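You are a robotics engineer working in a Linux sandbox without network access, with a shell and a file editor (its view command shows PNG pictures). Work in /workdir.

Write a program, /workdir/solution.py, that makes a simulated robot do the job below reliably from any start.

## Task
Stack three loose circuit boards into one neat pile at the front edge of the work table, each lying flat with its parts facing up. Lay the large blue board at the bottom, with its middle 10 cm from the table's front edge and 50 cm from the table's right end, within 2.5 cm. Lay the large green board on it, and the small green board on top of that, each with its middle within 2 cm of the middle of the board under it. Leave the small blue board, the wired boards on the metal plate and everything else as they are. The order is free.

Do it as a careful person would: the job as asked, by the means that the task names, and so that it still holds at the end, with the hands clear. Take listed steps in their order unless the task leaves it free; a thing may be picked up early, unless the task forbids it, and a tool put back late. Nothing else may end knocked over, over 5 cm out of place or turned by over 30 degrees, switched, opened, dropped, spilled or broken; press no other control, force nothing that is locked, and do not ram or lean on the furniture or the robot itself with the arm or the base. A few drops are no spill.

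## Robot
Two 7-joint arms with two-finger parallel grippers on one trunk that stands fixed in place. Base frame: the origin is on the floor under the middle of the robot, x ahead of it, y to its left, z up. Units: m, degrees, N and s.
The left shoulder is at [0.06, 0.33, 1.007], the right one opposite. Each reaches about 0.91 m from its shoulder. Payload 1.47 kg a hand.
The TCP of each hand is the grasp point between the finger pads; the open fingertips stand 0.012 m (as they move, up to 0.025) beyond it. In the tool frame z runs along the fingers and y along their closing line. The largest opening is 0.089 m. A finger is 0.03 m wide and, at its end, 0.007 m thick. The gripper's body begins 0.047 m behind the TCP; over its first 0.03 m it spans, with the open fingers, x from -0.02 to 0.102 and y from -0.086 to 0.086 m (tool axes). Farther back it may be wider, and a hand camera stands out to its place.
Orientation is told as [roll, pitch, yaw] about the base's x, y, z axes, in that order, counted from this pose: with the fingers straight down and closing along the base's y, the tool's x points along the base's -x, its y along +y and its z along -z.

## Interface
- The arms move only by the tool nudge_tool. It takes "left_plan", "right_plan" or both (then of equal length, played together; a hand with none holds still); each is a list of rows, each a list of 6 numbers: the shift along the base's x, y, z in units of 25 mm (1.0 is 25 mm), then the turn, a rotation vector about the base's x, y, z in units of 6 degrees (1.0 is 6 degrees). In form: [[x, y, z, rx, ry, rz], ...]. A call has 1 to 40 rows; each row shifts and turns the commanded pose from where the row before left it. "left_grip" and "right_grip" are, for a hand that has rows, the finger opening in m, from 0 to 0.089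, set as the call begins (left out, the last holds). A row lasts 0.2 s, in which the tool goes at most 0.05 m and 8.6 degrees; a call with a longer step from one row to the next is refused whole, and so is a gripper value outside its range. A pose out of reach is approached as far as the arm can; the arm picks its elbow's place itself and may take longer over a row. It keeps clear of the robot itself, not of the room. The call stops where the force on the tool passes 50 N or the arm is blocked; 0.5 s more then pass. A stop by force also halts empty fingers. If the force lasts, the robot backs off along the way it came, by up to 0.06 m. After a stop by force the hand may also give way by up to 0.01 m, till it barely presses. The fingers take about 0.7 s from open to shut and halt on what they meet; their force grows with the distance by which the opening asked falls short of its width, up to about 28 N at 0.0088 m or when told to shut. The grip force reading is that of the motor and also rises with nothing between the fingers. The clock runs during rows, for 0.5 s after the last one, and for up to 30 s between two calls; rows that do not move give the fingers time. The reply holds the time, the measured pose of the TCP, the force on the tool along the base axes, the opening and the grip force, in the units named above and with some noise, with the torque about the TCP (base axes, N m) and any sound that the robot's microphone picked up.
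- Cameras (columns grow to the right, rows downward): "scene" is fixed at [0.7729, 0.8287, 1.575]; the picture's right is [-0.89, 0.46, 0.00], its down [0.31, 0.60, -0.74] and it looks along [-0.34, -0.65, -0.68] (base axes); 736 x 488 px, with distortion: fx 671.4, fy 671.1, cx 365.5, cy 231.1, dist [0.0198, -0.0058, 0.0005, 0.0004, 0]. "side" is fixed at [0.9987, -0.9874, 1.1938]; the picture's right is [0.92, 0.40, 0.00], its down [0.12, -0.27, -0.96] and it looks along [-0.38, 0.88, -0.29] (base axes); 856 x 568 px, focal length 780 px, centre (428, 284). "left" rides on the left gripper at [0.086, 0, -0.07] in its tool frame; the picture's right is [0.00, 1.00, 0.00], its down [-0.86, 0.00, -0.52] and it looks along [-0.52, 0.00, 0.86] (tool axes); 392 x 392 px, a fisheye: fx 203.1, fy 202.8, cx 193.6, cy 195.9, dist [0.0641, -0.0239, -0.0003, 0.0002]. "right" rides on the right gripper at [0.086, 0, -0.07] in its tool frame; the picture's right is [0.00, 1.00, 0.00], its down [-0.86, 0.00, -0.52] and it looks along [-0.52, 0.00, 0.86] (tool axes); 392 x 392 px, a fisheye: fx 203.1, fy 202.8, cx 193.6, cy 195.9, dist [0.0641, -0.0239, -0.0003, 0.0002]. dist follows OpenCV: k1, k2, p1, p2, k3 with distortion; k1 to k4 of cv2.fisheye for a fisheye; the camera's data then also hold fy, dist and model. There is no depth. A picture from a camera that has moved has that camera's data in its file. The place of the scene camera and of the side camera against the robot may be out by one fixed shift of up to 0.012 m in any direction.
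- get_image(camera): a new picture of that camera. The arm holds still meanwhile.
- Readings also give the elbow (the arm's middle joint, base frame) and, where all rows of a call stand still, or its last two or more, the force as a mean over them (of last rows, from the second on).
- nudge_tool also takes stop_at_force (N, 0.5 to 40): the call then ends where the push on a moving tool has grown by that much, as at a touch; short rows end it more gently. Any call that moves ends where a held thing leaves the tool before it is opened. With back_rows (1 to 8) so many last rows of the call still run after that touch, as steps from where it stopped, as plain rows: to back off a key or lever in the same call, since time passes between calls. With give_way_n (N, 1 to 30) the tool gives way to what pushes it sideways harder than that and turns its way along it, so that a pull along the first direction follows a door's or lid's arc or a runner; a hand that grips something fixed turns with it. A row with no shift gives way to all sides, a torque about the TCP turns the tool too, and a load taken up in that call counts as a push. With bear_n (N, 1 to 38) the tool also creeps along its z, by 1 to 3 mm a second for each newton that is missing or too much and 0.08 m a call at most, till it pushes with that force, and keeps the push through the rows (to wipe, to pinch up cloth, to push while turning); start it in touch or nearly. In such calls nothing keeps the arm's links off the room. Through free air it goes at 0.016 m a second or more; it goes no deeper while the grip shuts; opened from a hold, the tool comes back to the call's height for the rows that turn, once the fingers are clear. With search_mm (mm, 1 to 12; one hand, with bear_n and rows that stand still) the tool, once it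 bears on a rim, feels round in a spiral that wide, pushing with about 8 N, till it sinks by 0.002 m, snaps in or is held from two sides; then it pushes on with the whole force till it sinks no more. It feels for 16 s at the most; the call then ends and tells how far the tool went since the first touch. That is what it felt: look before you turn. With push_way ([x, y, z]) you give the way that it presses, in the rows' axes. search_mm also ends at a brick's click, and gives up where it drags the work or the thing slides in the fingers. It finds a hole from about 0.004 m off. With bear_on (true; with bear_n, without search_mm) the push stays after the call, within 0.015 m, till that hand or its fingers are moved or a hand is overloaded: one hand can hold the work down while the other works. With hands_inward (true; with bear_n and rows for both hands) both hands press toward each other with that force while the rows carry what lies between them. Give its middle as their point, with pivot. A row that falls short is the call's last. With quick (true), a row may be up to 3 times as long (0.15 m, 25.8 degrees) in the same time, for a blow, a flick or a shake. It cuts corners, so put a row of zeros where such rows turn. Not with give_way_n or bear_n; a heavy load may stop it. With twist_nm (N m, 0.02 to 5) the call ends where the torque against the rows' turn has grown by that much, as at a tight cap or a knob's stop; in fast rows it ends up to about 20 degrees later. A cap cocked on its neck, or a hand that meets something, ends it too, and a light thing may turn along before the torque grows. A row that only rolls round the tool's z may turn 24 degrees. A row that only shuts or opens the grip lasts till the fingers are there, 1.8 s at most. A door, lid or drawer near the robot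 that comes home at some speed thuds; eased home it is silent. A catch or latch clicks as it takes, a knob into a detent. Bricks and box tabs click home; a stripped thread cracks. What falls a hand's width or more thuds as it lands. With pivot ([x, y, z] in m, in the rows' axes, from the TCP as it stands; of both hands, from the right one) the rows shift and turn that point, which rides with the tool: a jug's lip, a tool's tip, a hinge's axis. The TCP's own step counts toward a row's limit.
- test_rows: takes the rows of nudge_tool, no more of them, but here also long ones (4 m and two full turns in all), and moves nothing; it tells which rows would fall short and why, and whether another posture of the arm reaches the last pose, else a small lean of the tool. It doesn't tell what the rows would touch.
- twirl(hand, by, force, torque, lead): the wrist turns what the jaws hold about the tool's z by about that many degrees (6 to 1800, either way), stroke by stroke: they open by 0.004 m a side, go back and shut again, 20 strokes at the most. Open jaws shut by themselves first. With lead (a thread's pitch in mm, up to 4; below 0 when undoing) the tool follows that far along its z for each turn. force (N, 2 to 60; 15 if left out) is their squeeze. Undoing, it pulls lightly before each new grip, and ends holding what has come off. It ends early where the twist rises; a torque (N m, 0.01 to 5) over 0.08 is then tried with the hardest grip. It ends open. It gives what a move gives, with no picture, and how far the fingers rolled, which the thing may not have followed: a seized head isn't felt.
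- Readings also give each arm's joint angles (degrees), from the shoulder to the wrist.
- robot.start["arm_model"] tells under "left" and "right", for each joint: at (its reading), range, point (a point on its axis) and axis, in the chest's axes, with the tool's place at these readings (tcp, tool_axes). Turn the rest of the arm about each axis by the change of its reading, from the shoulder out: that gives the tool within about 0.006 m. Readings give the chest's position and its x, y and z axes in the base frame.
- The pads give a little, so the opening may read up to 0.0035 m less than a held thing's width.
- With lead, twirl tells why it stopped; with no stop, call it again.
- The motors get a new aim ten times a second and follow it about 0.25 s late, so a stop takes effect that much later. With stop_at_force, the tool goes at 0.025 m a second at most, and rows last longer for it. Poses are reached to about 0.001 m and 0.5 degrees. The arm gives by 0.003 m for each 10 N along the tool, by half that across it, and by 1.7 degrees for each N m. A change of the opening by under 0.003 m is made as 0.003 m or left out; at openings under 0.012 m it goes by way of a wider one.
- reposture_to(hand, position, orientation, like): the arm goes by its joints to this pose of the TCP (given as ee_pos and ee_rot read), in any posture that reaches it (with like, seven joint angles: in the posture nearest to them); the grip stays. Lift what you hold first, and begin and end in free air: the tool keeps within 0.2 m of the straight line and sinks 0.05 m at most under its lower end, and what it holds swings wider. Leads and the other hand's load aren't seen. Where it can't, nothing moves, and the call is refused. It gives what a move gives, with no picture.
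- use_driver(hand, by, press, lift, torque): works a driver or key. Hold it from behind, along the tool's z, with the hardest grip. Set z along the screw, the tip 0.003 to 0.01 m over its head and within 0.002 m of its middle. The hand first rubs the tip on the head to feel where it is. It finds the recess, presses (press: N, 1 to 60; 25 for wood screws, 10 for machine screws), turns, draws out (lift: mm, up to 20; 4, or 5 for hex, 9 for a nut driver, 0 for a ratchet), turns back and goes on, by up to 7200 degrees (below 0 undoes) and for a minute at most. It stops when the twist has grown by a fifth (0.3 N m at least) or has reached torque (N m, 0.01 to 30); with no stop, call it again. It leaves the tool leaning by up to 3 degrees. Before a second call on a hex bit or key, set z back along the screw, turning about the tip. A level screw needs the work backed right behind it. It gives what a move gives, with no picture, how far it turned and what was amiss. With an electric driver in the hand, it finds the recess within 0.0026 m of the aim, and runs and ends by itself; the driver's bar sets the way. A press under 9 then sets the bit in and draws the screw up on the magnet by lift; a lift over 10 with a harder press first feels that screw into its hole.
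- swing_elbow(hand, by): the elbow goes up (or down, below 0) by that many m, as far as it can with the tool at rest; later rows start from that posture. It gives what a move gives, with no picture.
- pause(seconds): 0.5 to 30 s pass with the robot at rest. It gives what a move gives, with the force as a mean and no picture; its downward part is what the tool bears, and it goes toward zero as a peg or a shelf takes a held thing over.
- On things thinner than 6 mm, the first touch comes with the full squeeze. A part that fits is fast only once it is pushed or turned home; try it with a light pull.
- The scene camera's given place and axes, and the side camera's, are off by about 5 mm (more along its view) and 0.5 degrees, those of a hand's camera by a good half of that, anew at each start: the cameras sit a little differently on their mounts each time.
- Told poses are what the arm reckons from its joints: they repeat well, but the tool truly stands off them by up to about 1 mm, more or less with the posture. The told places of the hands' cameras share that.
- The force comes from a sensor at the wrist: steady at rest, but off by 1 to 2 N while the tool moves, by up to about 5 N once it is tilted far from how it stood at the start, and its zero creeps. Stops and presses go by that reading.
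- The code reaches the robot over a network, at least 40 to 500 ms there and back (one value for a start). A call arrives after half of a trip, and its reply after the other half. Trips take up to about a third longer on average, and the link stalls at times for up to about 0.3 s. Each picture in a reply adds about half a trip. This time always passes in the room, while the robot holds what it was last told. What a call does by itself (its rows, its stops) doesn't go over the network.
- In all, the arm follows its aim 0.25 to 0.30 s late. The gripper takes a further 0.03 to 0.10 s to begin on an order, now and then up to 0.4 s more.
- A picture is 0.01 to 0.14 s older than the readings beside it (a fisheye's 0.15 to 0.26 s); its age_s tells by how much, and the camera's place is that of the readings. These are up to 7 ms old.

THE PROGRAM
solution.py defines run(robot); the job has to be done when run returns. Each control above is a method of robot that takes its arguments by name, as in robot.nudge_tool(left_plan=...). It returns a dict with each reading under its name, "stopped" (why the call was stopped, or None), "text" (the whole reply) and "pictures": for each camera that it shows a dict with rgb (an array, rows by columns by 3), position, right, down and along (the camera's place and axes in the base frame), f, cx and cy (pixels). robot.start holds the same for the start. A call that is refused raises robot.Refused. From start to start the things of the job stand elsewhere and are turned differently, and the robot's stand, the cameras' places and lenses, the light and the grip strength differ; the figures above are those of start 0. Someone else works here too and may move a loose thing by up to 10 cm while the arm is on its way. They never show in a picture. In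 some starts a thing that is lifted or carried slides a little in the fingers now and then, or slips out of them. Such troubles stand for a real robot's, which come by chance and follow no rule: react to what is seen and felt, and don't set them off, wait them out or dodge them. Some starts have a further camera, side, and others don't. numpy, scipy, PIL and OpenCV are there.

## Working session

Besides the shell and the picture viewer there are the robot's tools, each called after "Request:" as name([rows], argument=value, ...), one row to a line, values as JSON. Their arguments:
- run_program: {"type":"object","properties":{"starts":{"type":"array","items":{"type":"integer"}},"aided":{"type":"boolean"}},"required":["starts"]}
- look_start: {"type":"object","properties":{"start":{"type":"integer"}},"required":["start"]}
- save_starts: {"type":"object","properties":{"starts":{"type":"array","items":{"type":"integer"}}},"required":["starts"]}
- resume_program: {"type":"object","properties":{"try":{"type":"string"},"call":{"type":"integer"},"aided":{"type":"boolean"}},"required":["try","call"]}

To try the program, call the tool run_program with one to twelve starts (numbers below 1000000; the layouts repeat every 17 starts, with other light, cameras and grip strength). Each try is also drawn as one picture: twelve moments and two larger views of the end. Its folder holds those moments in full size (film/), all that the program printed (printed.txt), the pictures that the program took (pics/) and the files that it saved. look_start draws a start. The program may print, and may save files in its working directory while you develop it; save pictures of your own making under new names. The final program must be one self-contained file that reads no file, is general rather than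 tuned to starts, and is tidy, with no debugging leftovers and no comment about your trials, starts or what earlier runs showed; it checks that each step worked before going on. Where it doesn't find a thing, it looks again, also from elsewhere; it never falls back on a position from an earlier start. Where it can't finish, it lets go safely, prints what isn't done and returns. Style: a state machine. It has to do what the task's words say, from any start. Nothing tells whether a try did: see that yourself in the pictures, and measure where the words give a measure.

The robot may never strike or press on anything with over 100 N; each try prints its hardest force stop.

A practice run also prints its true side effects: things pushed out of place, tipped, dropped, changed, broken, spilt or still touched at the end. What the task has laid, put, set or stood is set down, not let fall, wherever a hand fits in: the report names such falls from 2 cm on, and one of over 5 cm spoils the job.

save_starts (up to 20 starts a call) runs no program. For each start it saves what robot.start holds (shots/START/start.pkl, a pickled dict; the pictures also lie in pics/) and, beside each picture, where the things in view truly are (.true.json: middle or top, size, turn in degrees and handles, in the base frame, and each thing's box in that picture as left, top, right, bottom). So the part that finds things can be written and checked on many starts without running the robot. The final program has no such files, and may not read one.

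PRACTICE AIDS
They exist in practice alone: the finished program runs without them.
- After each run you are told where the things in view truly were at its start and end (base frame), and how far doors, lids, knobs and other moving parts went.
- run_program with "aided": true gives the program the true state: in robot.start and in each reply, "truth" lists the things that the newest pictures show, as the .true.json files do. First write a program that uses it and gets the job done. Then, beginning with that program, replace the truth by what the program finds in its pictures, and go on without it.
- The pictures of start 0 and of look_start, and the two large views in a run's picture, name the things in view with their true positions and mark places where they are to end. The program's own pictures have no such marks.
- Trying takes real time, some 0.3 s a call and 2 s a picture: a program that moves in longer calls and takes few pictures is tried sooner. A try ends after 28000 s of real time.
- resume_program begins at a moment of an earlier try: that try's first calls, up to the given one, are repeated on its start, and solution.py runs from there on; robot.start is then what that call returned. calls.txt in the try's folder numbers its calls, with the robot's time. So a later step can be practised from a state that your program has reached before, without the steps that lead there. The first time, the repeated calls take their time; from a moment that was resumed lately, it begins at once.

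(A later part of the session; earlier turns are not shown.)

```bash
cd /workdir && ls && ls dev runs && cat build.sh && wc -l dev/part1.py dev/part2.py && cat dev/scen.py dev/s_all.py
```

```text
build.sh
crop.py
dev
exbase.py
grid.py
lib.py
mont.py
pics
runs
shots
solution.py
start0
dev:
debug.py
exp.py
joints.py
lay.py
part1.py
part2.py
rel.py
s_all.py
scen.py
seed.py
slips.py
stress.py
sum.py
t_all.py
t_cal.py
t_cal2.py
t_close.py
t_h.py
t_hand.py
t_scene.py
vis.py
vis2.py
vis3.py

runs:
002_start0
003_start14
006_start0
006_start14
007_start1
007_start14
007_start2
007_start3
007_start4
007_start5
007_start6
007_start7
008_start10
008_start11
008_start12
008_start13
008_start15
008_start16
008_start8
008_start9
009_start102
009_start103
009_start104
009_start105
009_start107
009_start109
009_start112
009_start118
010_start104
010_start120
010_start121
010_start122
010_start123
010_start124
011_start104
011_start125
011_start126
011_start127
011_start128
011_start129
011_start131
011_start133
012_start126
013_start126
014_start126
014_start130
014_start132
014_start134
014_start135
014_start136
014_start137
014_start138
#!/bin/bash
cd /workdir; cat dev/part1.py dev/part2.py "$@" > solution.py; python -c "import solution"
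  473 dev/part1.py
  734 dev/part2.py
 1207 total

# ======== SCENARIOS, chosen by the layout
_rng=np.random.default_rng(); _done=set()
def _scenario(robot): return _SCEN[int(round(abs(robot.start['left_ee_pos'][1])*1e4+abs(robot.start['right_ee_pos'][0])*1e4))%len(_SCEN)]
def _moved(at_board,boards):
    a=_rng.uniform(-1.9,1.9); d=_rng.uniform(.035,.08)*np.array([0.5*np.cos(a),np.sin(a),0]); d[0]=min(d[0],0.02)
    mt,pk=Stacker.measure_table,Stacker.pick
    def m(s):
        r=mt(s); s.table.site.at=s.table.site.at+d; return r
    def p(s):
        if s.board is at_board and 'm' not in _done and not s.parking:
            _done.add('m'); s.table.site.at=s.table.site.at-d; s.plan.target.at=s.plan.target.at-d
            for b in boards: s.poses[b].at=s.poses[b].at-d
            print('SCENARIO moved',at_board.name,d.round(3))
        return pk(s)
    Stacker.measure_table,Stacker.pick=m,p
def s_blind(r):
    print('SCENARIO blind'); sv=Stacker.scene_view
    def v(s):
        x=sv(s); x.rgb=x.rgb*0+90; return x
    Stacker.scene_view=v
def s_moved1(r): _moved(GREEN,[BLUE])
def s_moved2(r): _moved(SMALL,[BLUE,GREEN])
def s_intruder(r):
    b=(GREEN,SMALL)[int(_rng.integers(2))]; d=np.array([_rng.uniform(-.02,.02),_rng.uniform(-.06,.03),0]); print('SCENARIO intruder',b.name,d.round(3))
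    class P(Stacker):
        def first_to_move(s,due): return b,True
        def targets(s): return [(Pose(s.table.site.at+d,turn(y)),0.0) for y in range(int(_rng.integers(60)),360,60)]
        def set_down(s): Stacker.set_down(s); return State.FINISH
    P(r).run()
def run(robot):
    r=_R(robot); _scenario(robot)(r); Stacker(r).run()
_SCEN=[s_blind,s_moved1,s_moved2,s_intruder]
```

```bash
cd /workdir && cat dev/part1.py
```

```text
"""Stack three loose circuit boards at the front edge of the work table.

The boards are found by fitting a model of each to the pictures of the hand cameras. Each is
pinched by a part that stands up from it, carried low and set down by touch; one that lies out
of reach is first drawn closer under a fingertip. A state machine surveys the table again after
every move and takes its next move from what it sees.

Units are metres, degrees and newtons, in the robot's base frame.
"""
from collections import Counter
from contextlib import suppress
from dataclasses import dataclass
from enum import Enum, auto
from itertools import product

import cv2
import numpy as np
from scipy.ndimage import gaussian_filter1d
from scipy.sparse import coo_matrix
from scipy.sparse.csgraph import dijkstra
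from scipy.spatial.transform import Rotation


class Trouble(Exception):
    """A step did not go as it should."""


# ------------------------------------------------------------------------------------ geometry

UP = np.array([0.0, 0.0, 1.0])


def turn(yaw, pitch=0.0):
    return Rotation.from_euler("xyz", [0.0, pitch, yaw], degrees=True).as_matrix()


def unwrap(angle, around):
    """The same angle, written within half a turn of another."""
    return around + (angle - around + 180.0) % 360.0 - 180.0


def lifted(points, z):
    """Points of a plane as 3-d points at height z."""
    points = np.asarray(points, float)[..., :2]
    return np.concatenate([points, np.full(points.shape[:-1] + (1,), z)], axis=-1)


def grid(xs, ys):
    """The points of a grid, rows along ys and columns along xs."""
    return np.stack(np.meshgrid(xs, ys), axis=-1)


def span(half, step):
    count = int(round(half / step))
    return np.arange(-count, count + 1) * step


def apart(a, b):
    """The distance between two places, seen from above."""
    return float(np.linalg.norm(np.asarray(a)[:2] - np.asarray(b)[:2]))


def rectangle(half_x, half_y):
    return np.array([[-1, -1], [1, -1], [1, 1], [-1, 1]]) * np.array([half_x, half_y])


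def overlap(first, second):
    """The middle of what two convex outlines share, seen from above, or None."""
    area, corners = cv2.intersectConvexConvex(np.float32(first[:, :2] * 1000), np.float32(second[:, :2] * 1000))
    return corners.reshape(-1, 2).mean(axis=0) / 1000 if area > 1.0 else None


@dataclass
class Pose:
    at: np.ndarray
    axes: np.ndarray

    @property
    def yaw(self):
        return float(np.degrees(np.arctan2(self.axes[1, 0], self.axes[0, 0])))

    @property
    def tilt(self):
        return float(np.degrees(np.arccos(np.clip(self.axes[2, 2], -1.0, 1.0))))

    def world(self, points):
        return np.asarray(points) @ self.axes.T + self.at

    def local(self, points):
        return (np.asarray(points) - self.at) @ self.axes

    def carrying(self, relative):
        return Pose(self.world(relative.at), self.axes @ relative.axes)

    def relative(self, other):
        return Pose(self.local(other.at), self.axes.T @ other.axes)

    def inverse(self):
        return Pose(-self.at @ self.axes, self.axes.T)

    def raised(self, height):
        return Pose(self.at + height * UP, self.axes)

    def levelled(self):
        """The pose without a tilt that is too small to be measured well."""
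        return Pose(self.at, turn(self.yaw)) if self.tilt < 3.0 else self

    def height_at(self, place):
        """The height of the pose's own x-y plane over a place."""
        return self.at[2] - (place[:2] - self.at[:2]) @ self.axes[:2, 2] / self.axes[2, 2]


# -------------------------------------------------------------------------------------- boards
# A board's frame lies in the middle of its plate's upper face.

PLATE_TOP = 0.0046      # the upper face above the tips of the pins that a board stands on


def block(x, y, width, length, height):
    """A part of a board, given in mm, as (outline, height)."""
    return (rectangle(width / 2, length / 2) + [x, y]) / 1000.0, height / 1000.0


@dataclass(frozen=True)
class Ridge:
    """A place to pinch a board: a part that runs along the board's y."""
    x: float
    y: float
    floor: float        # what the fingertips come down on, above the plate
    top: float
    width: float

    @property
    def hover(self):
        """How far the fingertips stay off the floor while they pinch."""
        return 0.17 * (self.top - self.floor)


@dataclass(frozen=True, eq=False)
class Board:
    name: str
    tint: tuple         # weights of red, green and blue that are positive on the plate alone
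    half: tuple
    parts: tuple
    ridges: tuple
    spot: tuple         # a bare place for a fingertip to draw the board by
    seat: tuple         # the middle of the parts that carry the next board, and their height
    balance: tuple      # the point that has to lie over the seat of the board under it

    @property
    def radius(self):
        return float(np.hypot(*self.half))

    @property
    def top(self):
        return max(height for _, height in self.parts)

    def outline(self, pose, margin=0.0):
        return pose.world(lifted(rectangle(self.half[0] + margin, self.half[1] + margin), 0.0))

    def bare_plate(self, eye, half, step):
        """A map, half wide to each side, of where the plate itself shows from the point eye."""
        size = len(span(half, step))
        mask = np.zeros((size, size), np.uint8)

        def paint(points, value):
            pixels = cv2.convexHull((points / step + size // 2).astype(np.float32))
            cv2.fillConvexPoly(mask, np.round(pixels * 16).astype(np.int32), value, cv2.LINE_AA, 4)

        paint(rectangle(self.half[0] - step / 2, self.half[1] - step / 2), 255)
        for foot, height in self.parts:
            head = eye[:2] + (foot - eye[:2]) * eye[2] / (eye[2] - height)
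            paint(np.vstack([foot, head]), 0)
        return mask.astype(np.float32) / 255.0


GREEN_TINT, BLUE_TINT = (-0.75, 1.0, -0.4), (-0.45, -0.7, 1.0)
SOCKETS_AND_PADS = (block(-45, 10, 5, 51, 8.5), block(45, 10, 5, 51, 8.5), block(-1, -44.4, 87, 4.5, 0))
FLUX_STAIN = (np.array([[-27, 0], [-25, 7], [-12, 12], [7, 14.5], [10, -1], [2, -10], [-6, -15],
                        [-15, -14.5], [-24, -8]]) / 1000.0, 0.0)

BLUE = Board(
    "large blue board", BLUE_TINT, (0.05, 0.0495),
    SOCKETS_AND_PADS + (block(-8, 13, 16, 51.5, 3),)
    + tuple(block(x, y, 9, 20.3, 3) for x in (14, 28.2) for y in (-7, 25)),
    (Ridge(-0.045, 0.008, 0.0, 0.0085, 0.005), Ridge(0.045, 0.008, 0.003, 0.0085, 0.005)),
    spot=(0.004, 0.009, 0.0), seat=(0.0, 0.0, 0.0075), balance=(0.0, 0.0, 0.0))
GREEN = Board(
    "large green board", GREEN_TINT, (0.05, 0.0495),
    SOCKETS_AND_PADS + (block(4, 24, 36, 15.5, 3), block(-25, -4.5, 9, 10, 3), block(28.5, -26.3, 11, 15.5, 4))
    + tuple(block(x, y, 5.5, 5.5, 5.6) for x, y in ((-8, -3.5), (2, -3.5), (14, 2.5), (30, 2.5))),
    (Ridge(-0.045, 0.019, 0.0, 0.0085, 0.005), Ridge(0.045, 0.024, 0.0, 0.0085, 0.005)),
    spot=(-0.015, 0.009, 0.0), seat=(0.003, -0.002, 0.0055), balance=(0.0, 0.0, 0.0))
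SMALL = Board(
    "small green board", GREEN_TINT, (0.035, 0.03),
    (block(24, 5, 9, 20.3, 3), block(-1, -24.5, 56, 4.5, 0), FLUX_STAIN),
    (Ridge(0.024, 0.003, 0.0, 0.003, 0.0064),),
    spot=(-0.004, 0.0, 0.0), seat=(0.0, 0.0, 0.003), balance=(0.002, 0.0, 0.0))
PILE = (BLUE, GREEN, SMALL)


# -------------------------------------------------------------------------------------- vision

def fingertip(opening):
    """How far the fingertips stand beyond the TCP."""
    return float(np.interp(opening, [0.0, 0.02, 0.045, 0.07, 0.089], [0.024, 0.0246, 0.0232, 0.0182, 0.0117]))


class View:
    """A picture and its camera; for a hand's camera also the tool's pose and opening."""

    def __init__(self, picture, tool=None, opening=0.0, shift=0.0):
        self.picture, self.tool, self.opening = picture, tool, opening
        self.rgb = np.asarray(picture["rgb"], np.float32)
        self.eye = np.asarray(picture["position"], float) + shift
        self.axes = np.array([picture["right"], picture["down"], picture["along"]], float)

    def pixels(self, points):
        """Where the points lie in the picture, and whether they lie in it."""
        camera = self.picture
        x, y, z = np.moveaxis((points - self.eye) @ self.axes.T, -1, 0)
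        k = camera.get("dist", np.zeros(5))
        off_axis = np.hypot(x, y) + 1e-9
        angle = np.arctan2(off_axis, z)
        if camera.get("model") == "fisheye":
            scale = angle * np.polyval([k[3], k[2], k[1], k[0], 1.0], angle ** 2) / off_axis
            a, b = x * scale, y * scale
        else:
            a, b = x / np.maximum(z, 1e-3), y / np.maximum(z, 1e-3)
            r2 = a * a + b * b
            scale = np.polyval([k[4], k[1], k[0], 1.0], r2)
            a, b = (a * scale + 2 * k[2] * a * b + k[3] * (r2 + 2 * a * a),
                    b * scale + 2 * k[3] * a * b + k[2] * (r2 + 2 * b * b))
        u, v = camera["f"] * a + camera["cx"], camera.get("fy", camera["f"]) * b + camera["cy"]
        rows, columns = self.rgb.shape[:2]
        inside = (angle < np.radians(60)) & (u > 1) & (v > 1) & (u < columns - 2) & (v < rows - 2)
        return u.astype(np.float32), v.astype(np.float32), inside

    def behind_hand(self, points):
        if self.tool is None:
            return np.zeros(points.shape[:-1], bool)
        eye = self.tool.local(self.eye)
        ray = self.tool.local(points) - eye
        hidden = np.zeros(points.shape[:-1], bool)
        for depth in np.linspace(0.014, -0.016, 6):
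            share = (depth - eye[0]) / np.minimum(ray[..., 0], -1e-6)
            side = np.abs(eye[1] + share * ray[..., 1]) - self.opening / 2
            behind_tip = fingertip(self.opening) - eye[2] - share * ray[..., 2]
            thickness = np.interp(behind_tip, [0.0, 0.055, 0.07], [0.008, 0.02, 0.05])
            hidden |= (share < 1.0) & (behind_tip > 0.0) & (side > -0.002) & (side < thickness)
        return hidden | (eye[2] + (0.02 - eye[0]) * ray[..., 2] / np.minimum(ray[..., 0], -1e-6) < -0.043)

    def behind_board(self, points, board, pose):
        eye = pose.local(self.eye)
        ray = pose.local(points) - eye
        hidden = np.zeros(points.shape[:-1], bool)
        for height in (-0.002, board.top):
            crossing = eye[:2] + ray[..., :2] * (height - eye[2]) / np.minimum(ray[..., 2:], -1e-6)
            hidden |= np.all(np.abs(crossing) < np.array(board.half) + 0.001, axis=-1)
        return hidden

    def colours(self, points, covers=()):
        """The colours at an array of points, and which of them the camera really sees."""
        u, v, seen = self.pixels(points)
        seen &= ~self.behind_hand(points)
        for board, pose in covers:
            seen &= ~self.behind_board(points, board, pose)
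        return cv2.remap(self.rgb, u, v, cv2.INTER_LINEAR), seen

    def in_line(self, point, height):
        """The point at that height which shows where this one does."""
        return self.eye + (point - self.eye) * (height - self.eye[2]) / (point[2] - self.eye[2])

    def grain(self, point):
        """The size of a pixel on a level surface at that point."""
        ray = self.eye - point
        distance = np.linalg.norm(ray)
        return distance / self.picture["f"] * np.sqrt(distance / max(ray[2], 0.02))


def plate_share(colours, board):
    """From 0 to 1, how much each colour of a map is that of the board's plate, in light or shade."""
    tinted = np.maximum(colours @ np.float32(board.tint), 0.0)
    nearby = cv2.blur(cv2.dilate(cv2.blur(tinted, (3, 3)), np.ones((13, 13))), (7, 7))
    return np.clip(tinted / np.maximum(0.75 * nearby, 0.15 * (colours.max(axis=-1) + 25.0)), 0.0, 1.0)


@dataclass
class Fit:
    pose: Pose
    match: float        # how well the board's pattern agrees with the picture, up to 1
    seen: float         # the share of the board's edges that the camera sees

    @property
    def good(self):
        return self.match > 0.68 and self.seen > 0.33


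def rough_poses(view, board, centre, reach, covers=()):
    """The likeliest level poses of a board within reach of centre, by its pattern of plate and parts."""
    step, half = 0.002, board.radius + 0.008
    offsets = span(reach + half, step)
    colours, seen = view.colours(lifted(grid(offsets, offsets) + centre[:2], centre[2]), covers)
    share = plate_share(colours, board) * seen
    evidence = (share - 0.5 * seen).astype(np.float32)
    border = len(span(half, step)) // 2
    side = 2 * int(board.half[1] / step) + 1
    count, labels = cv2.connectedComponents((cv2.blur(share, (side, side)) > 0.22).astype(np.uint8))
    own = np.abs(grid(span(half, step), span(half, step))) - board.half
    weight = np.where(own.max(axis=-1) < 0, 1.0, 0.6) * (own.max(axis=-1) < 0.008)
    found = []
    for label in range(1, count):
        rows, columns = np.nonzero(labels[border:-border, border:-border] == label)
        if len(rows) == 0:
            continue
        top, left = rows.min(), columns.min()
        window = evidence[top:rows.max() + 2 * border + 1, left:columns.max() + 2 * border + 1]
        corner = centre[:2] + offsets[[left + border, top + border]]
        middle = lifted(corner + step * np.array([np.ptp(columns), np.ptp(rows)]) / 2, centre[2])
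        for yaw in range(0, 360, 6):
            plate = board.bare_plate(Pose(middle, turn(yaw)).local(view.eye), half, step)
            pattern = ((plate - np.average(plate, weights=weight)) * weight).astype(np.float32)
            pattern = cv2.warpAffine(pattern, cv2.getRotationMatrix2D((border, border), -yaw, 1.0), pattern.shape)
            _, score, _, place = cv2.minMaxLoc(cv2.matchTemplate(window, pattern, cv2.TM_CCORR))
            found.append((score, Pose(lifted(corner + step * np.array(place), centre[2]), turn(yaw))))
    poses = []
    for _, pose in sorted(found, key=lambda entry: -entry[0]):
        if all(apart(pose.at, other.at) > 0.02 or abs(unwrap(pose.yaw - other.yaw, 0)) > 25 for other in poses):
            poses.append(pose)
        if len(poses) == 4:
            break
    return poses


def model_edges(board, eye):
    """Points on the borders of the bare plate as seen from eye, with normals that point off the plate."""
    step, half = 0.0004, max(board.half) + 0.004
    plate = board.bare_plate(eye, half, step)
    contours, _ = cv2.findContours((plate > 0.5).astype(np.uint8), cv2.RETR_LIST, cv2.CHAIN_APPROX_NONE)
    columns, rows = np.vstack(contours)[::5, 0].T
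    smooth = cv2.GaussianBlur(plate, (0, 0), 1.5)
    slope = np.stack(np.gradient(smooth)[::-1], axis=-1)[rows, columns]
    steep = np.linalg.norm(slope, axis=1, keepdims=True) + 1e-6
    normals = -slope / steep
    points = np.stack([columns, rows], axis=1) + normals * (smooth[rows, columns, None] - 0.5) / steep
    return ((points - len(plate) // 2) * step)[steep[:, 0] > 0.18], normals[steep[:, 0] > 0.18]


def edge_responses(view, board, pose, covers, reach):
    """The model's edges, which of them show, and how steeply the plate's colour ends at offsets across them."""
    eye, grain = pose.local(view.eye), view.grain(pose.at)
    points, normals = model_edges(board, eye)
    offsets = span(reach + grain, grain / 3)
    colours, visible = view.colours(pose.world(lifted(points[:, None] + offsets[:, None] * normals[:, None], 0.0)), covers)
    fall = -gaussian_filter1d(colours @ np.float32(board.tint), 2.0, axis=1, order=1, mode="nearest") * visible
    return points, normals, visible[:, np.abs(offsets) < 1.5 * grain].all(axis=1), offsets, fall


def best_shift(view, board, pose, covers):
    """The pose shifted in its plane to where the picture's edges agree most with the model's."""
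    _, normals, _, offsets, fall = edge_responses(view, board, pose, covers, 0.009)
    shifts = grid(span(0.006, 0.001), span(0.006, 0.001)).reshape(-1, 2)
    index = np.clip(np.searchsorted(offsets, shifts @ normals.T), 0, len(offsets) - 1)
    agreement = np.tanh(fall / (np.percentile(fall.max(axis=1), 60) + 1e-6))[np.arange(len(normals)), index].sum(axis=1)
    return Pose(pose.world(lifted(shifts[np.argmax(agreement)], 0.0)), pose.axes)


def fit_edges(view, board, pose, covers, free):
    """Move a pose until the model's edges lie on those of the picture; out of its plane only if free."""
    first, grain = pose, view.grain(pose.at)
    play = np.clip(0.001 / grain, 0.05, 1.0) ** 2 if free else 1e-4
    stiffness = 1.0 / np.array([0.05, 0.05, 0.02 * play, 0.12 * play, 0.12 * play, 1.0])
    for reach in np.geomspace(0.004, 0.0015, 6 if free else 3):
        eye = pose.local(view.eye)
        if eye[2] < 0.03:
            return Fit(first, 0.0, 0.0)
        points, normals, seen, offsets, fall = edge_responses(view, board, pose, covers, reach)
        if seen.sum() < 20:
            return Fit(first, 0.0, 0.0)
        peak = np.argmax((fall * np.exp(-0.5 * (offsets / reach) ** 2))[:, 1:-1], axis=1) + 1
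        before, strength, after = (fall[np.arange(len(peak)), peak + i] for i in (-1, 0, 1))
        shift = offsets[peak] + grain / 3 * np.clip((after - before) / np.maximum(4 * strength - 2 * (before + after), 1e-6), -1, 1)
        trust = np.clip(strength / (np.percentile(strength[seen], 70) + 1e-6), 0.0, 1.0) ** 2 * seen
        rise = np.sum(normals * (points - eye[:2]), axis=1) / eye[2]
        lever = points[:, 0] * normals[:, 1] - points[:, 1] * normals[:, 0]
        effect = np.column_stack([normals, rise, rise * points[:, 1], -rise * points[:, 0], lever])
        so_far = np.concatenate([pose.axes.T @ (pose.at - first.at), Rotation.from_matrix(first.axes.T @ pose.axes).as_rotvec()])
        change = np.zeros(6)
        for tolerance in (reach, reach / 2, reach / 3):
            weight = np.sqrt(trust) / (1.0 + ((shift - effect @ change) / tolerance) ** 2) / (2 * grain)
            change = np.linalg.lstsq(np.vstack([effect * weight[:, None], np.diag(stiffness)]),
                                     np.concatenate([shift * weight, -so_far * stiffness]), rcond=None)[0]
        pose = pose.carrying(Pose(change[:3], Rotation.from_rotvec(change[3:]).as_matrix()))
    return Fit(pose, pattern_match(view, board, pose, covers), float(seen.mean()))


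def refine(view, board, pose, covers=()):
    """Fit a board near a pose, changing its height and tilt only where that matches clearly better."""
    if pose.local(view.eye)[2] < 0.03:
        return Fit(pose, 0.0, 0.0)
    best = fit_edges(view, board, best_shift(view, board, pose, covers), covers, free=False)
    for _ in range(3):
        free = fit_edges(view, board, best.pose, covers, free=True)
        if free.match < best.match + 0.01:
            break
        best = free
    return best


def pattern_match(view, board, pose, covers=()):
    """The correlation between the board's pattern of plate and parts at that pose and the picture."""
    step, half = 0.001, max(board.half) + 0.004
    points = grid(span(half, step), span(half, step))
    colours, seen = view.colours(pose.world(lifted(points, 0.0)), covers)
    seen &= np.all(np.abs(points) < np.array(board.half) + 0.003, axis=-1)
    plate = board.bare_plate(pose.local(view.eye), half, step)
    plate = cv2.GaussianBlur(plate, (0, 0), np.hypot(view.grain(pose.at) / step, 1.0))[seen]
    share = cv2.GaussianBlur(plate_share(colours, board), (0, 0), 1.0)[seen]
    if len(share) < 100 or share.std() < 0.1 or plate.std() < 0.1:
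        return 0.0
    return float(np.corrcoef(plate, share)[0, 1])


def best_pose(view, board, guesses, covers=()):
    """The pose that fits best among those near the guesses, or None; in doubt, a level one."""
    fits = [fit for fit in (refine(view, board, pose, covers) for pose in guesses) if fit.good]
    best = max(fits, key=lambda fit: fit.match + 0.2 * fit.seen - 0.0015 * fit.pose.tilt, default=None)
    return best and best.pose


def find(view, board, centre, reach, covers=()):
    """The pose of a board within reach of centre, or None."""
    return best_pose(view, board, rough_poses(view, board, centre, reach, covers), covers)


def track(view, board, pose, covers=()):
    """The pose of a board that is still about where it was, or None."""
    return best_pose(view, board, [pose], covers) or find(view, board, pose.at, 0.03, covers)


def stray_plate(view, board, pose, covers):
    """The middle of any plate that shows beside the place where a covered board should be, or None."""
    step = 0.002
    points = lifted(grid(span(0.085, step), span(0.085, step)), 0.0)
    colours, seen = view.colours(pose.world(points), covers)
    beside = np.any(np.abs(points[..., :2]) > np.array(board.half) + 0.008, axis=-1)
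    stray = seen & beside & (plate_share(colours, board) > 0.8)
    return pose.world(points[stray].mean(axis=0)) if stray.sum() * step ** 2 > 3e-4 else None


def paleness(colours):
    """Low on the table's strongly coloured wood, higher on the floor and on most things."""
    return np.log((colours[..., 2] + 6.0) / (colours[..., 0] + 6.0))


def find_edge(views, guess, depth, length):
    """A frame on an edge of the table, x pointing inwards, if two views agree on one near the guess."""
    across, along, slants = span(depth, 0.002), span(length, 0.005), span(15.0, 0.25)
    points = guess.world(lifted(grid(across, along), 0.0))
    columns = np.arange(len(across)) + np.round(
        -np.tan(np.radians(slants))[:, None, None] * along[:, None] / 0.002).astype(int)
    votes = []
    for view in views:
        colours, seen = view.colours(points)
        seen &= across < guess.local(view.eye)[0] + 0.02
        seen = cv2.erode(seen.astype(np.uint8), np.ones((1, 9)), borderValue=0)
        fall = -gaussian_filter1d(paleness(colours), 2.0, axis=1, order=1)
        vote = np.tanh(fall / 0.15) * seen * 0.005
        votes.append(vote[np.arange(len(along))[:, None], np.clip(columns, 0, len(across) - 1)].sum(axis=1))
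    slant, offset = np.unravel_index(np.argmax(sum(votes)), votes[0].shape)
    if sum(vote[slant, offset] > 0.04 for vote in votes) < 2:
        return None
    return guess.carrying(Pose(np.array([across[offset], 0.0, 0.0]), turn(slants[slant])))
```

```bash
cd /workdir && sed -n 1,400p dev/part2.py
```

```text
# --------------------------------------------------------------------------------------- table

USUAL_TABLE_HEIGHT = 0.75       # a first guess, till a board has been seen from close by
PILE_PLACE = (0.10, 0.50)       # from the front edge and from the right end


class Table:
    """The work table, with a map of where it has been seen bare."""
    CELL = 0.005

    def __init__(self, corner):
        self.corner = corner
        cells = grid(np.arange(-0.05, 0.6, self.CELL), np.arange(-0.05, 1.1, self.CELL))
        self.points = corner.world(lifted(cells, 0.0))
        self.inside = np.all(cells > 0.005, axis=-1)
        self.bare = np.zeros(self.inside.shape, bool)
        self.site = corner.carrying(Pose(lifted(PILE_PLACE, PLATE_TOP), np.eye(3)))

    def cells(self, points):
        """Column and row of the map at these points."""
        return np.round((self.corner.local(points) - self.corner.local(self.points[0, 0]))[..., :2] / self.CELL).astype(np.int32)

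    def area(self, outline):
        return cv2.fillConvexPoly(np.zeros(self.bare.shape, np.uint8), self.cells(outline), 1) > 0

    def note_bare(self, view, outlines):
        """Add to the map what has the table's colour in a view, and what lies under these outlines."""
        colours, seen = view.colours(self.points)
        seen &= self.inside
        if seen.sum() > 100:
            shade = np.dstack([paleness(colours), np.log((colours[..., 1] + 6.0) / (colours[..., 0] + 6.0))])
            wood = np.all(np.abs(shade - np.median(shade[seen], axis=0)) < [0.55, 0.2], axis=-1)
            self.bare |= seen & (cv2.medianBlur(wood.astype(np.uint8), 3) > 0)
        for outline in outlines:
            self.bare |= self.area(outline)

    def clutter(self, outline):
        """The share of an outline that has not been seen bare."""
        area = self.area(outline) & self.inside
        return float((area & ~self.bare).sum() / max(area.sum(), 1))

    def crowding(self, footprint, obstacles):
        """For each cell, how much would be in the way of a footprint laid around it."""
        blocked = np.where(self.inside, ~self.bare, 10.0)
        for outline in obstacles:
            blocked[self.area(outline)] = 10.0
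        corners = self.cells(footprint) - self.cells(footprint.mean(axis=0))
        half = np.abs(corners).max()
        kernel = cv2.fillConvexPoly(np.zeros((2 * half + 1, 2 * half + 1)), corners + half, 1.0)
        return np.maximum(cv2.filter2D(blocked, -1, kernel, borderType=cv2.BORDER_REPLICATE), 0.0)

    def routes(self, start, toll):
        """The cost of sliding from start to each cell, and each cell's forerunner on that way."""
        index = np.arange(toll.size).reshape(toll.shape)
        pairs = [(index[:, :-1], index[:, 1:], 1.0), (index[:-1], index[1:], 1.0),
                 (index[:-1, :-1], index[1:, 1:], 1.414), (index[:-1, 1:], index[1:, :-1], 1.414)]
        tails, heads = (np.concatenate([pair[end].ravel() for pair in pairs]) for end in (0, 1))
        lengths = np.concatenate([np.full(pair[0].size, pair[2]) for pair in pairs])
        graph = coo_matrix((lengths * (1.0 + toll.flat[tails] + toll.flat[heads]), (tails, heads)), (toll.size,) * 2)
        column, row = np.clip(self.cells(start), 0, np.array(toll.shape[::-1]) - 1)
        return dijkstra(graph, directed=False, indices=index[row, column], return_predecessors=True)


# ---------------------------------------------------------------------------------------- arms

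DOWN = np.diag([-1.0, 1.0, -1.0])       # the tool's axes at roll, pitch and yaw 0
WIDE_OPEN, ASTRIDE = 0.089, 0.02        # openings to look past the fingers, and to come down on a ridge
EASY_POSTURE = [0.0, -18.0, 0.0, 131.0, 0.0, 67.0, 0.0]
SHUT_TIP = np.array([-0.015, 0.0, 0.024])       # the lower corner of the shut fingers when they lean


def tool_pose(at, heading, lean=0.0):
    """A pose of the tool with its camera towards heading, the fingers leaning out the same way."""
    return Pose(np.asarray(at, float), turn(heading + 180.0, lean) @ DOWN)


class Arm:
    def __init__(self, robot, side):
        self.robot, self.side, self.readings = robot, side, robot.start
        self.sign = 1.0 if side == "left" else -1.0
        self.shoulder = np.add(robot.start["chest position"], robot.start["arm_model"][side]["point"][0])
        self.rest = tool_pose(self.shoulder + [0.38, self.sign * 0.07, -0.02], 0.0)
        self.camera_shift = None

    @property
    def pose(self):
        angles = Rotation.from_euler("xyz", self.readings[self.side + "_ee_rot"], degrees=True)
        return Pose(np.array(self.readings[self.side + "_ee_pos"]), angles.as_matrix() @ DOWN)

    @property
    def opening(self):
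        return self.readings[self.side + "_width"]

    @property
    def force(self):
        return np.array(self.readings[self.side + "_ft_force"])

    @property
    def joints(self):
        return self.readings[self.side + "_joint angles"]

    @property
    def wound_up(self):
        return max(abs(self.joints[2]), abs(self.joints[4])) > 75.0

    def bearing(self, place):
        return float(np.degrees(np.arctan2(place[1] - self.shoulder[1], place[0] - self.shoulder[0])))

    def twist(self, pose):
        """How far the wrist is turned from having its camera point away from the shoulder."""
        return unwrap(pose.yaw - self.bearing(pose.at), 0.0)

    def reaches(self, pose, spare=0.0):
        flange_to_shoulder = self.shoulder - pose.world([0.0, 0.0, -0.2468])
        along = flange_to_shoulder @ pose.axes[:, 2]
        aside = np.linalg.norm(flange_to_shoulder - along * pose.axes[:, 2]) - 0.076
        return np.hypot(along, aside) < 0.64 - spare and abs(self.twist(pose)) < 145.0

    def overlook(self, place, height):
        """A pose from which the camera looks down on a place, from as near as the arm gets."""
        heading = self.bearing(place)
        poses = [tool_pose(place + turn(heading) @ [-short, 0.0, height], heading, 31.0)
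                 for short in np.arange(0.08, 0.4, 0.01)]
        return next((pose for pose in poses if self.reaches(pose, 0.01)), poses[-1])

    def fingertip_on(self, point):
        """The most upright pose that sets the tip of the leaning, shut fingers on a point, or None."""
        for lean in (40.0, 45.0, 50.0, 55.0, 60.0):
            axes = tool_pose(point, self.bearing(point), lean).axes
            if self.reaches(Pose(point - axes @ SHUT_TIP, axes)):
                return Pose(point - axes @ SHUT_TIP, axes)
        return None

    def look(self):
        picture = self.robot.get_image(camera=self.side)["pictures"][self.side]
        shift = 0.0 if self.camera_shift is None else self.pose.axes @ self.camera_shift
        return View(picture, self.pose, self.opening, shift)

    def play(self, steps, opening=None, touch=None):
        """Run rows of shifts and turns; why they were stopped, or None."""
        rows = (np.asarray(steps, float) / [0.025, 0.025, 0.025, 6.0, 6.0, 6.0]).tolist()
        for first in range(0, len(rows), 40):
            call = {self.side + "_plan": rows[first:first + 40], self.side + "_grip": opening, "stop_at_force": touch}
            self.readings = self.robot.nudge_tool(**{key: value for key, value in call.items() if value is not None})
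            if self.readings["stopped"]:
                break
        return self.readings["stopped"]

    def shift(self, by, touch=None):
        return self.play([np.append(by, np.zeros(3))], touch=touch)

    def steps_to(self, target, stride):
        start = self.pose
        first, last = (Rotation.from_matrix(pose.axes @ DOWN).as_euler("xyz", degrees=True) for pose in (start, target))
        wrist = np.clip(self.sign * self.joints[6], -35.0, 35.0)
        first[2] = unwrap(first[2], self.bearing(start.at) + 180.0 + wrist)
        last[2] = unwrap(last[2], self.bearing(target.at) + 180.0)
        count = int(max(np.linalg.norm(target.at - start.at) / stride, np.abs(last - first).sum() / 8.0)) + 1
        turns = Rotation.from_euler("xyz", np.linspace(first, last, count + 1), degrees=True)
        return np.hstack([np.tile((target.at - start.at) / count, (count, 1)),
                          (turns[1:] * turns[:-1].inv()).as_rotvec(degrees=True)])

    def move(self, target, opening=None, stride=0.035, touch=None):
        """Go straight to a pose and check that the tool got there."""
        stopped = self.play(np.vstack([self.steps_to(target, stride), np.zeros((1, 6))]), opening, touch)
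        miss = target.relative(self.pose)
        if stopped or np.linalg.norm(miss.at) > 0.008 or Rotation.from_matrix(miss.axes).magnitude() > 0.08:
            raise Trouble(stopped or f"the {self.side} hand fell short of its pose")

    def go_to_rest(self):
        """Go back off the table, and there unwind an arm whose joints have turned far round."""
        self.move(self.rest, WIDE_OPEN)
        if self.wound_up:
            with suppress(self.robot.Refused):
                self.readings = self.robot.reposture_to(
                    hand=self.side, position=self.readings[self.side + "_ee_pos"],
                    orientation=self.readings[self.side + "_ee_rot"], like=EASY_POSTURE)

    def rise_to(self, height):
        if self.pose.at[2] < height - 0.005:
            self.play(self.steps_to(self.pose.raised(height - self.pose.at[2]), 0.012))

    def feel_down_to(self, height, force):
        """Creep down until the tool touches something; whether it did."""
        depth = max(self.pose.at[2] - height, 0.002)
        return bool(self.play(self.steps_to(self.pose.raised(-depth), 0.001), touch=force))

    def drag(self, steps, unloaded):
        """Take small steps while pressing lightly on what is under the fingertip; whether all went freely."""
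        for step in steps:
            if (self.force - unloaded)[2] < 1.0 and not self.feel_down_to(self.pose.at[2] - 0.025, 2.5):
                return False
            sink = np.clip(0.0004 * (4.0 - (self.force - unloaded)[2]), -0.001, 0.002)
            if self.shift(step - sink * UP, touch=10.0) or np.linalg.norm(self.force - unloaded) > 12.0:
                return False
        return True

    def grip(self, opening):
        self.play(np.zeros((1, 6)), opening)


# ------------------------------------------------------------------------------- state machine

class State(Enum):
    SURVEY = auto()
    DECIDE = auto()
    SEARCH = auto()
    CALIBRATE = auto()
    MEASURE_TABLE = auto()
    INSPECT = auto()
    DRAW = auto()
    PICK = auto()
    CARRY = auto()
    SET_DOWN = auto()
    RECOVER = auto()
    FINISH = auto()


@dataclass
class Plan:
    """How to take a board and where to lay it."""
    arm: Arm
    ridge: Ridge
    side: float         # the tool's turn against the board
    hold: Pose          # the tool in the board's frame
    target: Pose


class Stacker:
    MOST_STEPS = 240
    MOST_TROUBLES = 30
    MOST_PLACINGS = 3
    TURNS_IN_PILE = {                       # against what lies under the board, each with a cost
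        BLUE: {0.0: 0.0, 180.0: 0.0, 90.0: 3.0, 270.0: 3.0},
        GREEN: {0.0: 0.0, 180.0: 0.5, 90.0: 5.0, 270.0: 5.0},
        SMALL: {0.0: 0.3, 180.0: 0.3, 90.0: 0.0, 270.0: 0.0}}

    def __init__(self, robot):
        self.robot = robot
        self.arms = [Arm(robot, "left"), Arm(robot, "right")]
        self.busy = self.arms[0]            # the arm that may be away from its rest
        self.table = None
        self.table_height = USUAL_TABLE_HEIGHT
        self.poses = {}                     # where each board was last seen
        self.fresh = set()                  # boards seen from close by since anything was touched
        self.laid = set()                   # boards that were set down on the pile and met it at the right height
        self.lifted = []                    # the boards in the order in which they were last lifted
        self.board = BLUE                   # the board being worked on
        self.parking = False                # whether that board only has to get out of the way
        self.plan = None
        self.holding = False
        self.lost_at = None                 # where a board should have been when the hand last missed it
        self.placings = Counter()           # by board
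        self.failures = Counter()           # by arm, ridge and side
        self.troubles = 0

    def run(self):
        state = State.SURVEY
        for _ in range(self.MOST_STEPS):
            if state is State.FINISH:
                break
            try:
                state = getattr(self, state.name.lower())()
            except (Trouble, self.robot.Refused) as trouble:
                print(f"{state.name}, {self.board.name}: {trouble}")
                self.troubles += 1
                if state in (State.PICK, State.CARRY, State.SET_DOWN):
                    self.failures[self.plan.arm, self.plan.ridge, self.plan.side] += 1
                state = State.RECOVER if self.troubles <= self.MOST_TROUBLES else State.FINISH
        self.finish()

    # ---- states

    def survey(self):
        for arm in self.arms:
            arm.go_to_rest()
        view = self.scene_view()
        for board in PILE:
            self.look_far(view, board, lifted((0.75, 0.0), self.table_height), 0.6)
        return State.DECIDE

    def decide(self):
        if not self.poses:
            return State.SEARCH
        if any(arm.camera_shift is None for arm in self.arms):
            return State.CALIBRATE
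        if self.table is None:
            return State.MEASURE_TABLE
        due = next((board for board in PILE if not self.in_place(board)), None)
        if due is None:
            self.board = SMALL
            return State.FINISH if SMALL in self.fresh else State.INSPECT
        self.board, self.parking = self.first_to_move(due)
        if self.board not in self.poses:
            return State.SEARCH
        if self.board not in self.fresh:
            return State.INSPECT
        self.plan = self.plan_move(self.poses[self.board], self.targets())
        if self.plan:
            return State.PICK
        if self.parking or not self.near_place(self.board):
            return State.DRAW
        self.laid.add(self.board)
        self.placings[self.board] = self.MOST_PLACINGS
        return State.DECIDE

    def search(self):
        """Look for the board from one place after another."""
        for distance, aside, arm in product((0.68, 0.9), (-0.2, 0.05), self.arms):
            place = lifted(arm.shoulder + [distance, arm.sign * aside, 0.0], self.table_height)
            self.travel(arm, arm.overlook(place, 0.22), WIDE_OPEN)
            if self.look_far(arm.look(), self.board, place, 0.35):
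                return State.DECIDE
        self.move_to_rest()
        if self.look_far(self.scene_view(), self.board, lifted((0.75, 0.0), self.table_height), 0.6):
            return State.DECIDE
        print(f"The {self.board.name} is nowhere to be seen.")
        return State.FINISH

    def calibrate(self):
        """Find how far a hand's camera sits off its told place, from views of a board from three sides."""
        arm = next(arm for arm in self.arms if arm.camera_shift is None)
        self.board = min(self.poses, key=lambda board: apart(self.poses[board].at, arm.shoulder))
        place = self.poses[self.board].at
        heading, distance = arm.bearing(place), min(apart(place, arm.shoulder) - 0.08, 0.66)
        spot = lifted(arm.shoulder + turn(heading) @ [distance, 0.0, 0.0], place[2] + 0.11)
        ahead = (arm.overlook(place, 0.11), WIDE_OPEN)
        equations, sightings = [], []
        for pose, opening in (ahead, (tool_pose(spot, heading - 90.0), 0.0), (tool_pose(spot, heading + 90.0), 0.0), ahead):
            self.travel(arm, pose, opening)
            if not self.look_close(arm.look(), self.board):
                del self.poses[self.board]
                return State.SEARCH
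            equations.append(np.hstack([np.eye(3), -arm.pose.axes]))
            sightings.append(self.poses[self.board].at)
        if apart(sightings[0], sightings[-1]) > 0.004 or apart(sightings[0], place) > 0.05:
            raise Trouble("it has moved meanwhile")
        weights = np.tile([1.0, 1.0, 0.3], len(sightings))
        solution = np.linalg.lstsq(np.vstack(equations) * weights[:, None], np.ravel(sightings) * weights, rcond=None)[0]
        self.poses[self.board].at, arm.camera_shift = solution[:3], solution[3:]
        self.table_height = solution[2] - PLATE_TOP
        return State.DECIDE

    def measure_table(self):
        """Find the front edge and the right end, each in two views from above the table."""
        left, right = self.arms
        views = []
        for arm, x, y in ((left, 0.6, 0.25), (right, 0.6, -0.3), (right, 0.62, -0.45),
                          (right, 0.68, -0.38), (right, 0.52, -0.55), (right, 0.52, -0.15)):
            self.travel(arm, tool_pose((x, y, self.table_height + 0.2), 0.0, 12.0), WIDE_OPEN)
            views.append(arm.look())
            front = find_edge(views, Pose(lifted((0.55, 0.0), self.table_height), np.eye(3)), 0.3, 0.5)
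            end = front and find_edge(views, front.carrying(Pose(np.array([0.12, -0.5, 0.0]), turn(90.0))), 0.35, 0.11)
            if end:
                self.table = Table(Pose(front.world([0.0, front.local(end.at)[1], 0.0]), front.axes))
                for view in views:
                    self.table.note_bare(view, [])
                print(f"The pile's place is at {self.table.site.at[:2].round(3)}.")
                return State.DECIDE
        print("The table's front edge and right end are nowhere to be seen.")
        return State.FINISH

    def inspect(self):
        """Look at the board, and at the others around it, from close by."""
        for height, aside in ((0.11, 0.0), (0.13, 0.05), (0.13, -0.05)):
            place = self.poses[self.board].at + [0.0, aside, 0.0]
            arm = self.nearest_arm(place)
            self.travel(arm, arm.overlook(place, height), WIDE_OPEN)
            view = arm.look()
            if self.look_close(view, self.board):
                self.fresh.add(self.board)
                if apart(self.poses[self.board].at, place) > 0.06:
                    self.fresh.remove(self.board)
                self.look_around(view)
                return State.DECIDE
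        del self.poses[self.board]
        return State.SEARCH

    def draw(self):
        """Slide the board under a fingertip to where it can be picked up."""
        arm = self.nearest_arm(self.poses[self.board].at)
        spot = self.drawing_spot(arm)
        touch = arm.fingertip_on(self.poses[self.board].world(spot))
        route = self.drawing_route(arm)
        self.fresh.clear()
        self.travel(arm, touch.raised(0.06), 0.0)
        arm.move(touch.raised(0.02), touch=6.0)
        unloaded = arm.force
        if not arm.feel_down_to(touch.at[2] - 0.012, 3.0):
            raise Trouble("the fingertip found nothing")
        self.follow(arm)
        if apart(self.poses[self.board].world(spot), arm.pose.world(SHUT_TIP)) > 0.012:
            raise Trouble("it is no longer under the fingertip")
        start = arm.pose.at
        went_freely = arm.drag(np.diff(route, axis=0), unloaded)
        self.poses[self.board].at += lifted(arm.pose.at - start, 0.0)
        if not went_freely:
            raise Trouble("it has met something")
```

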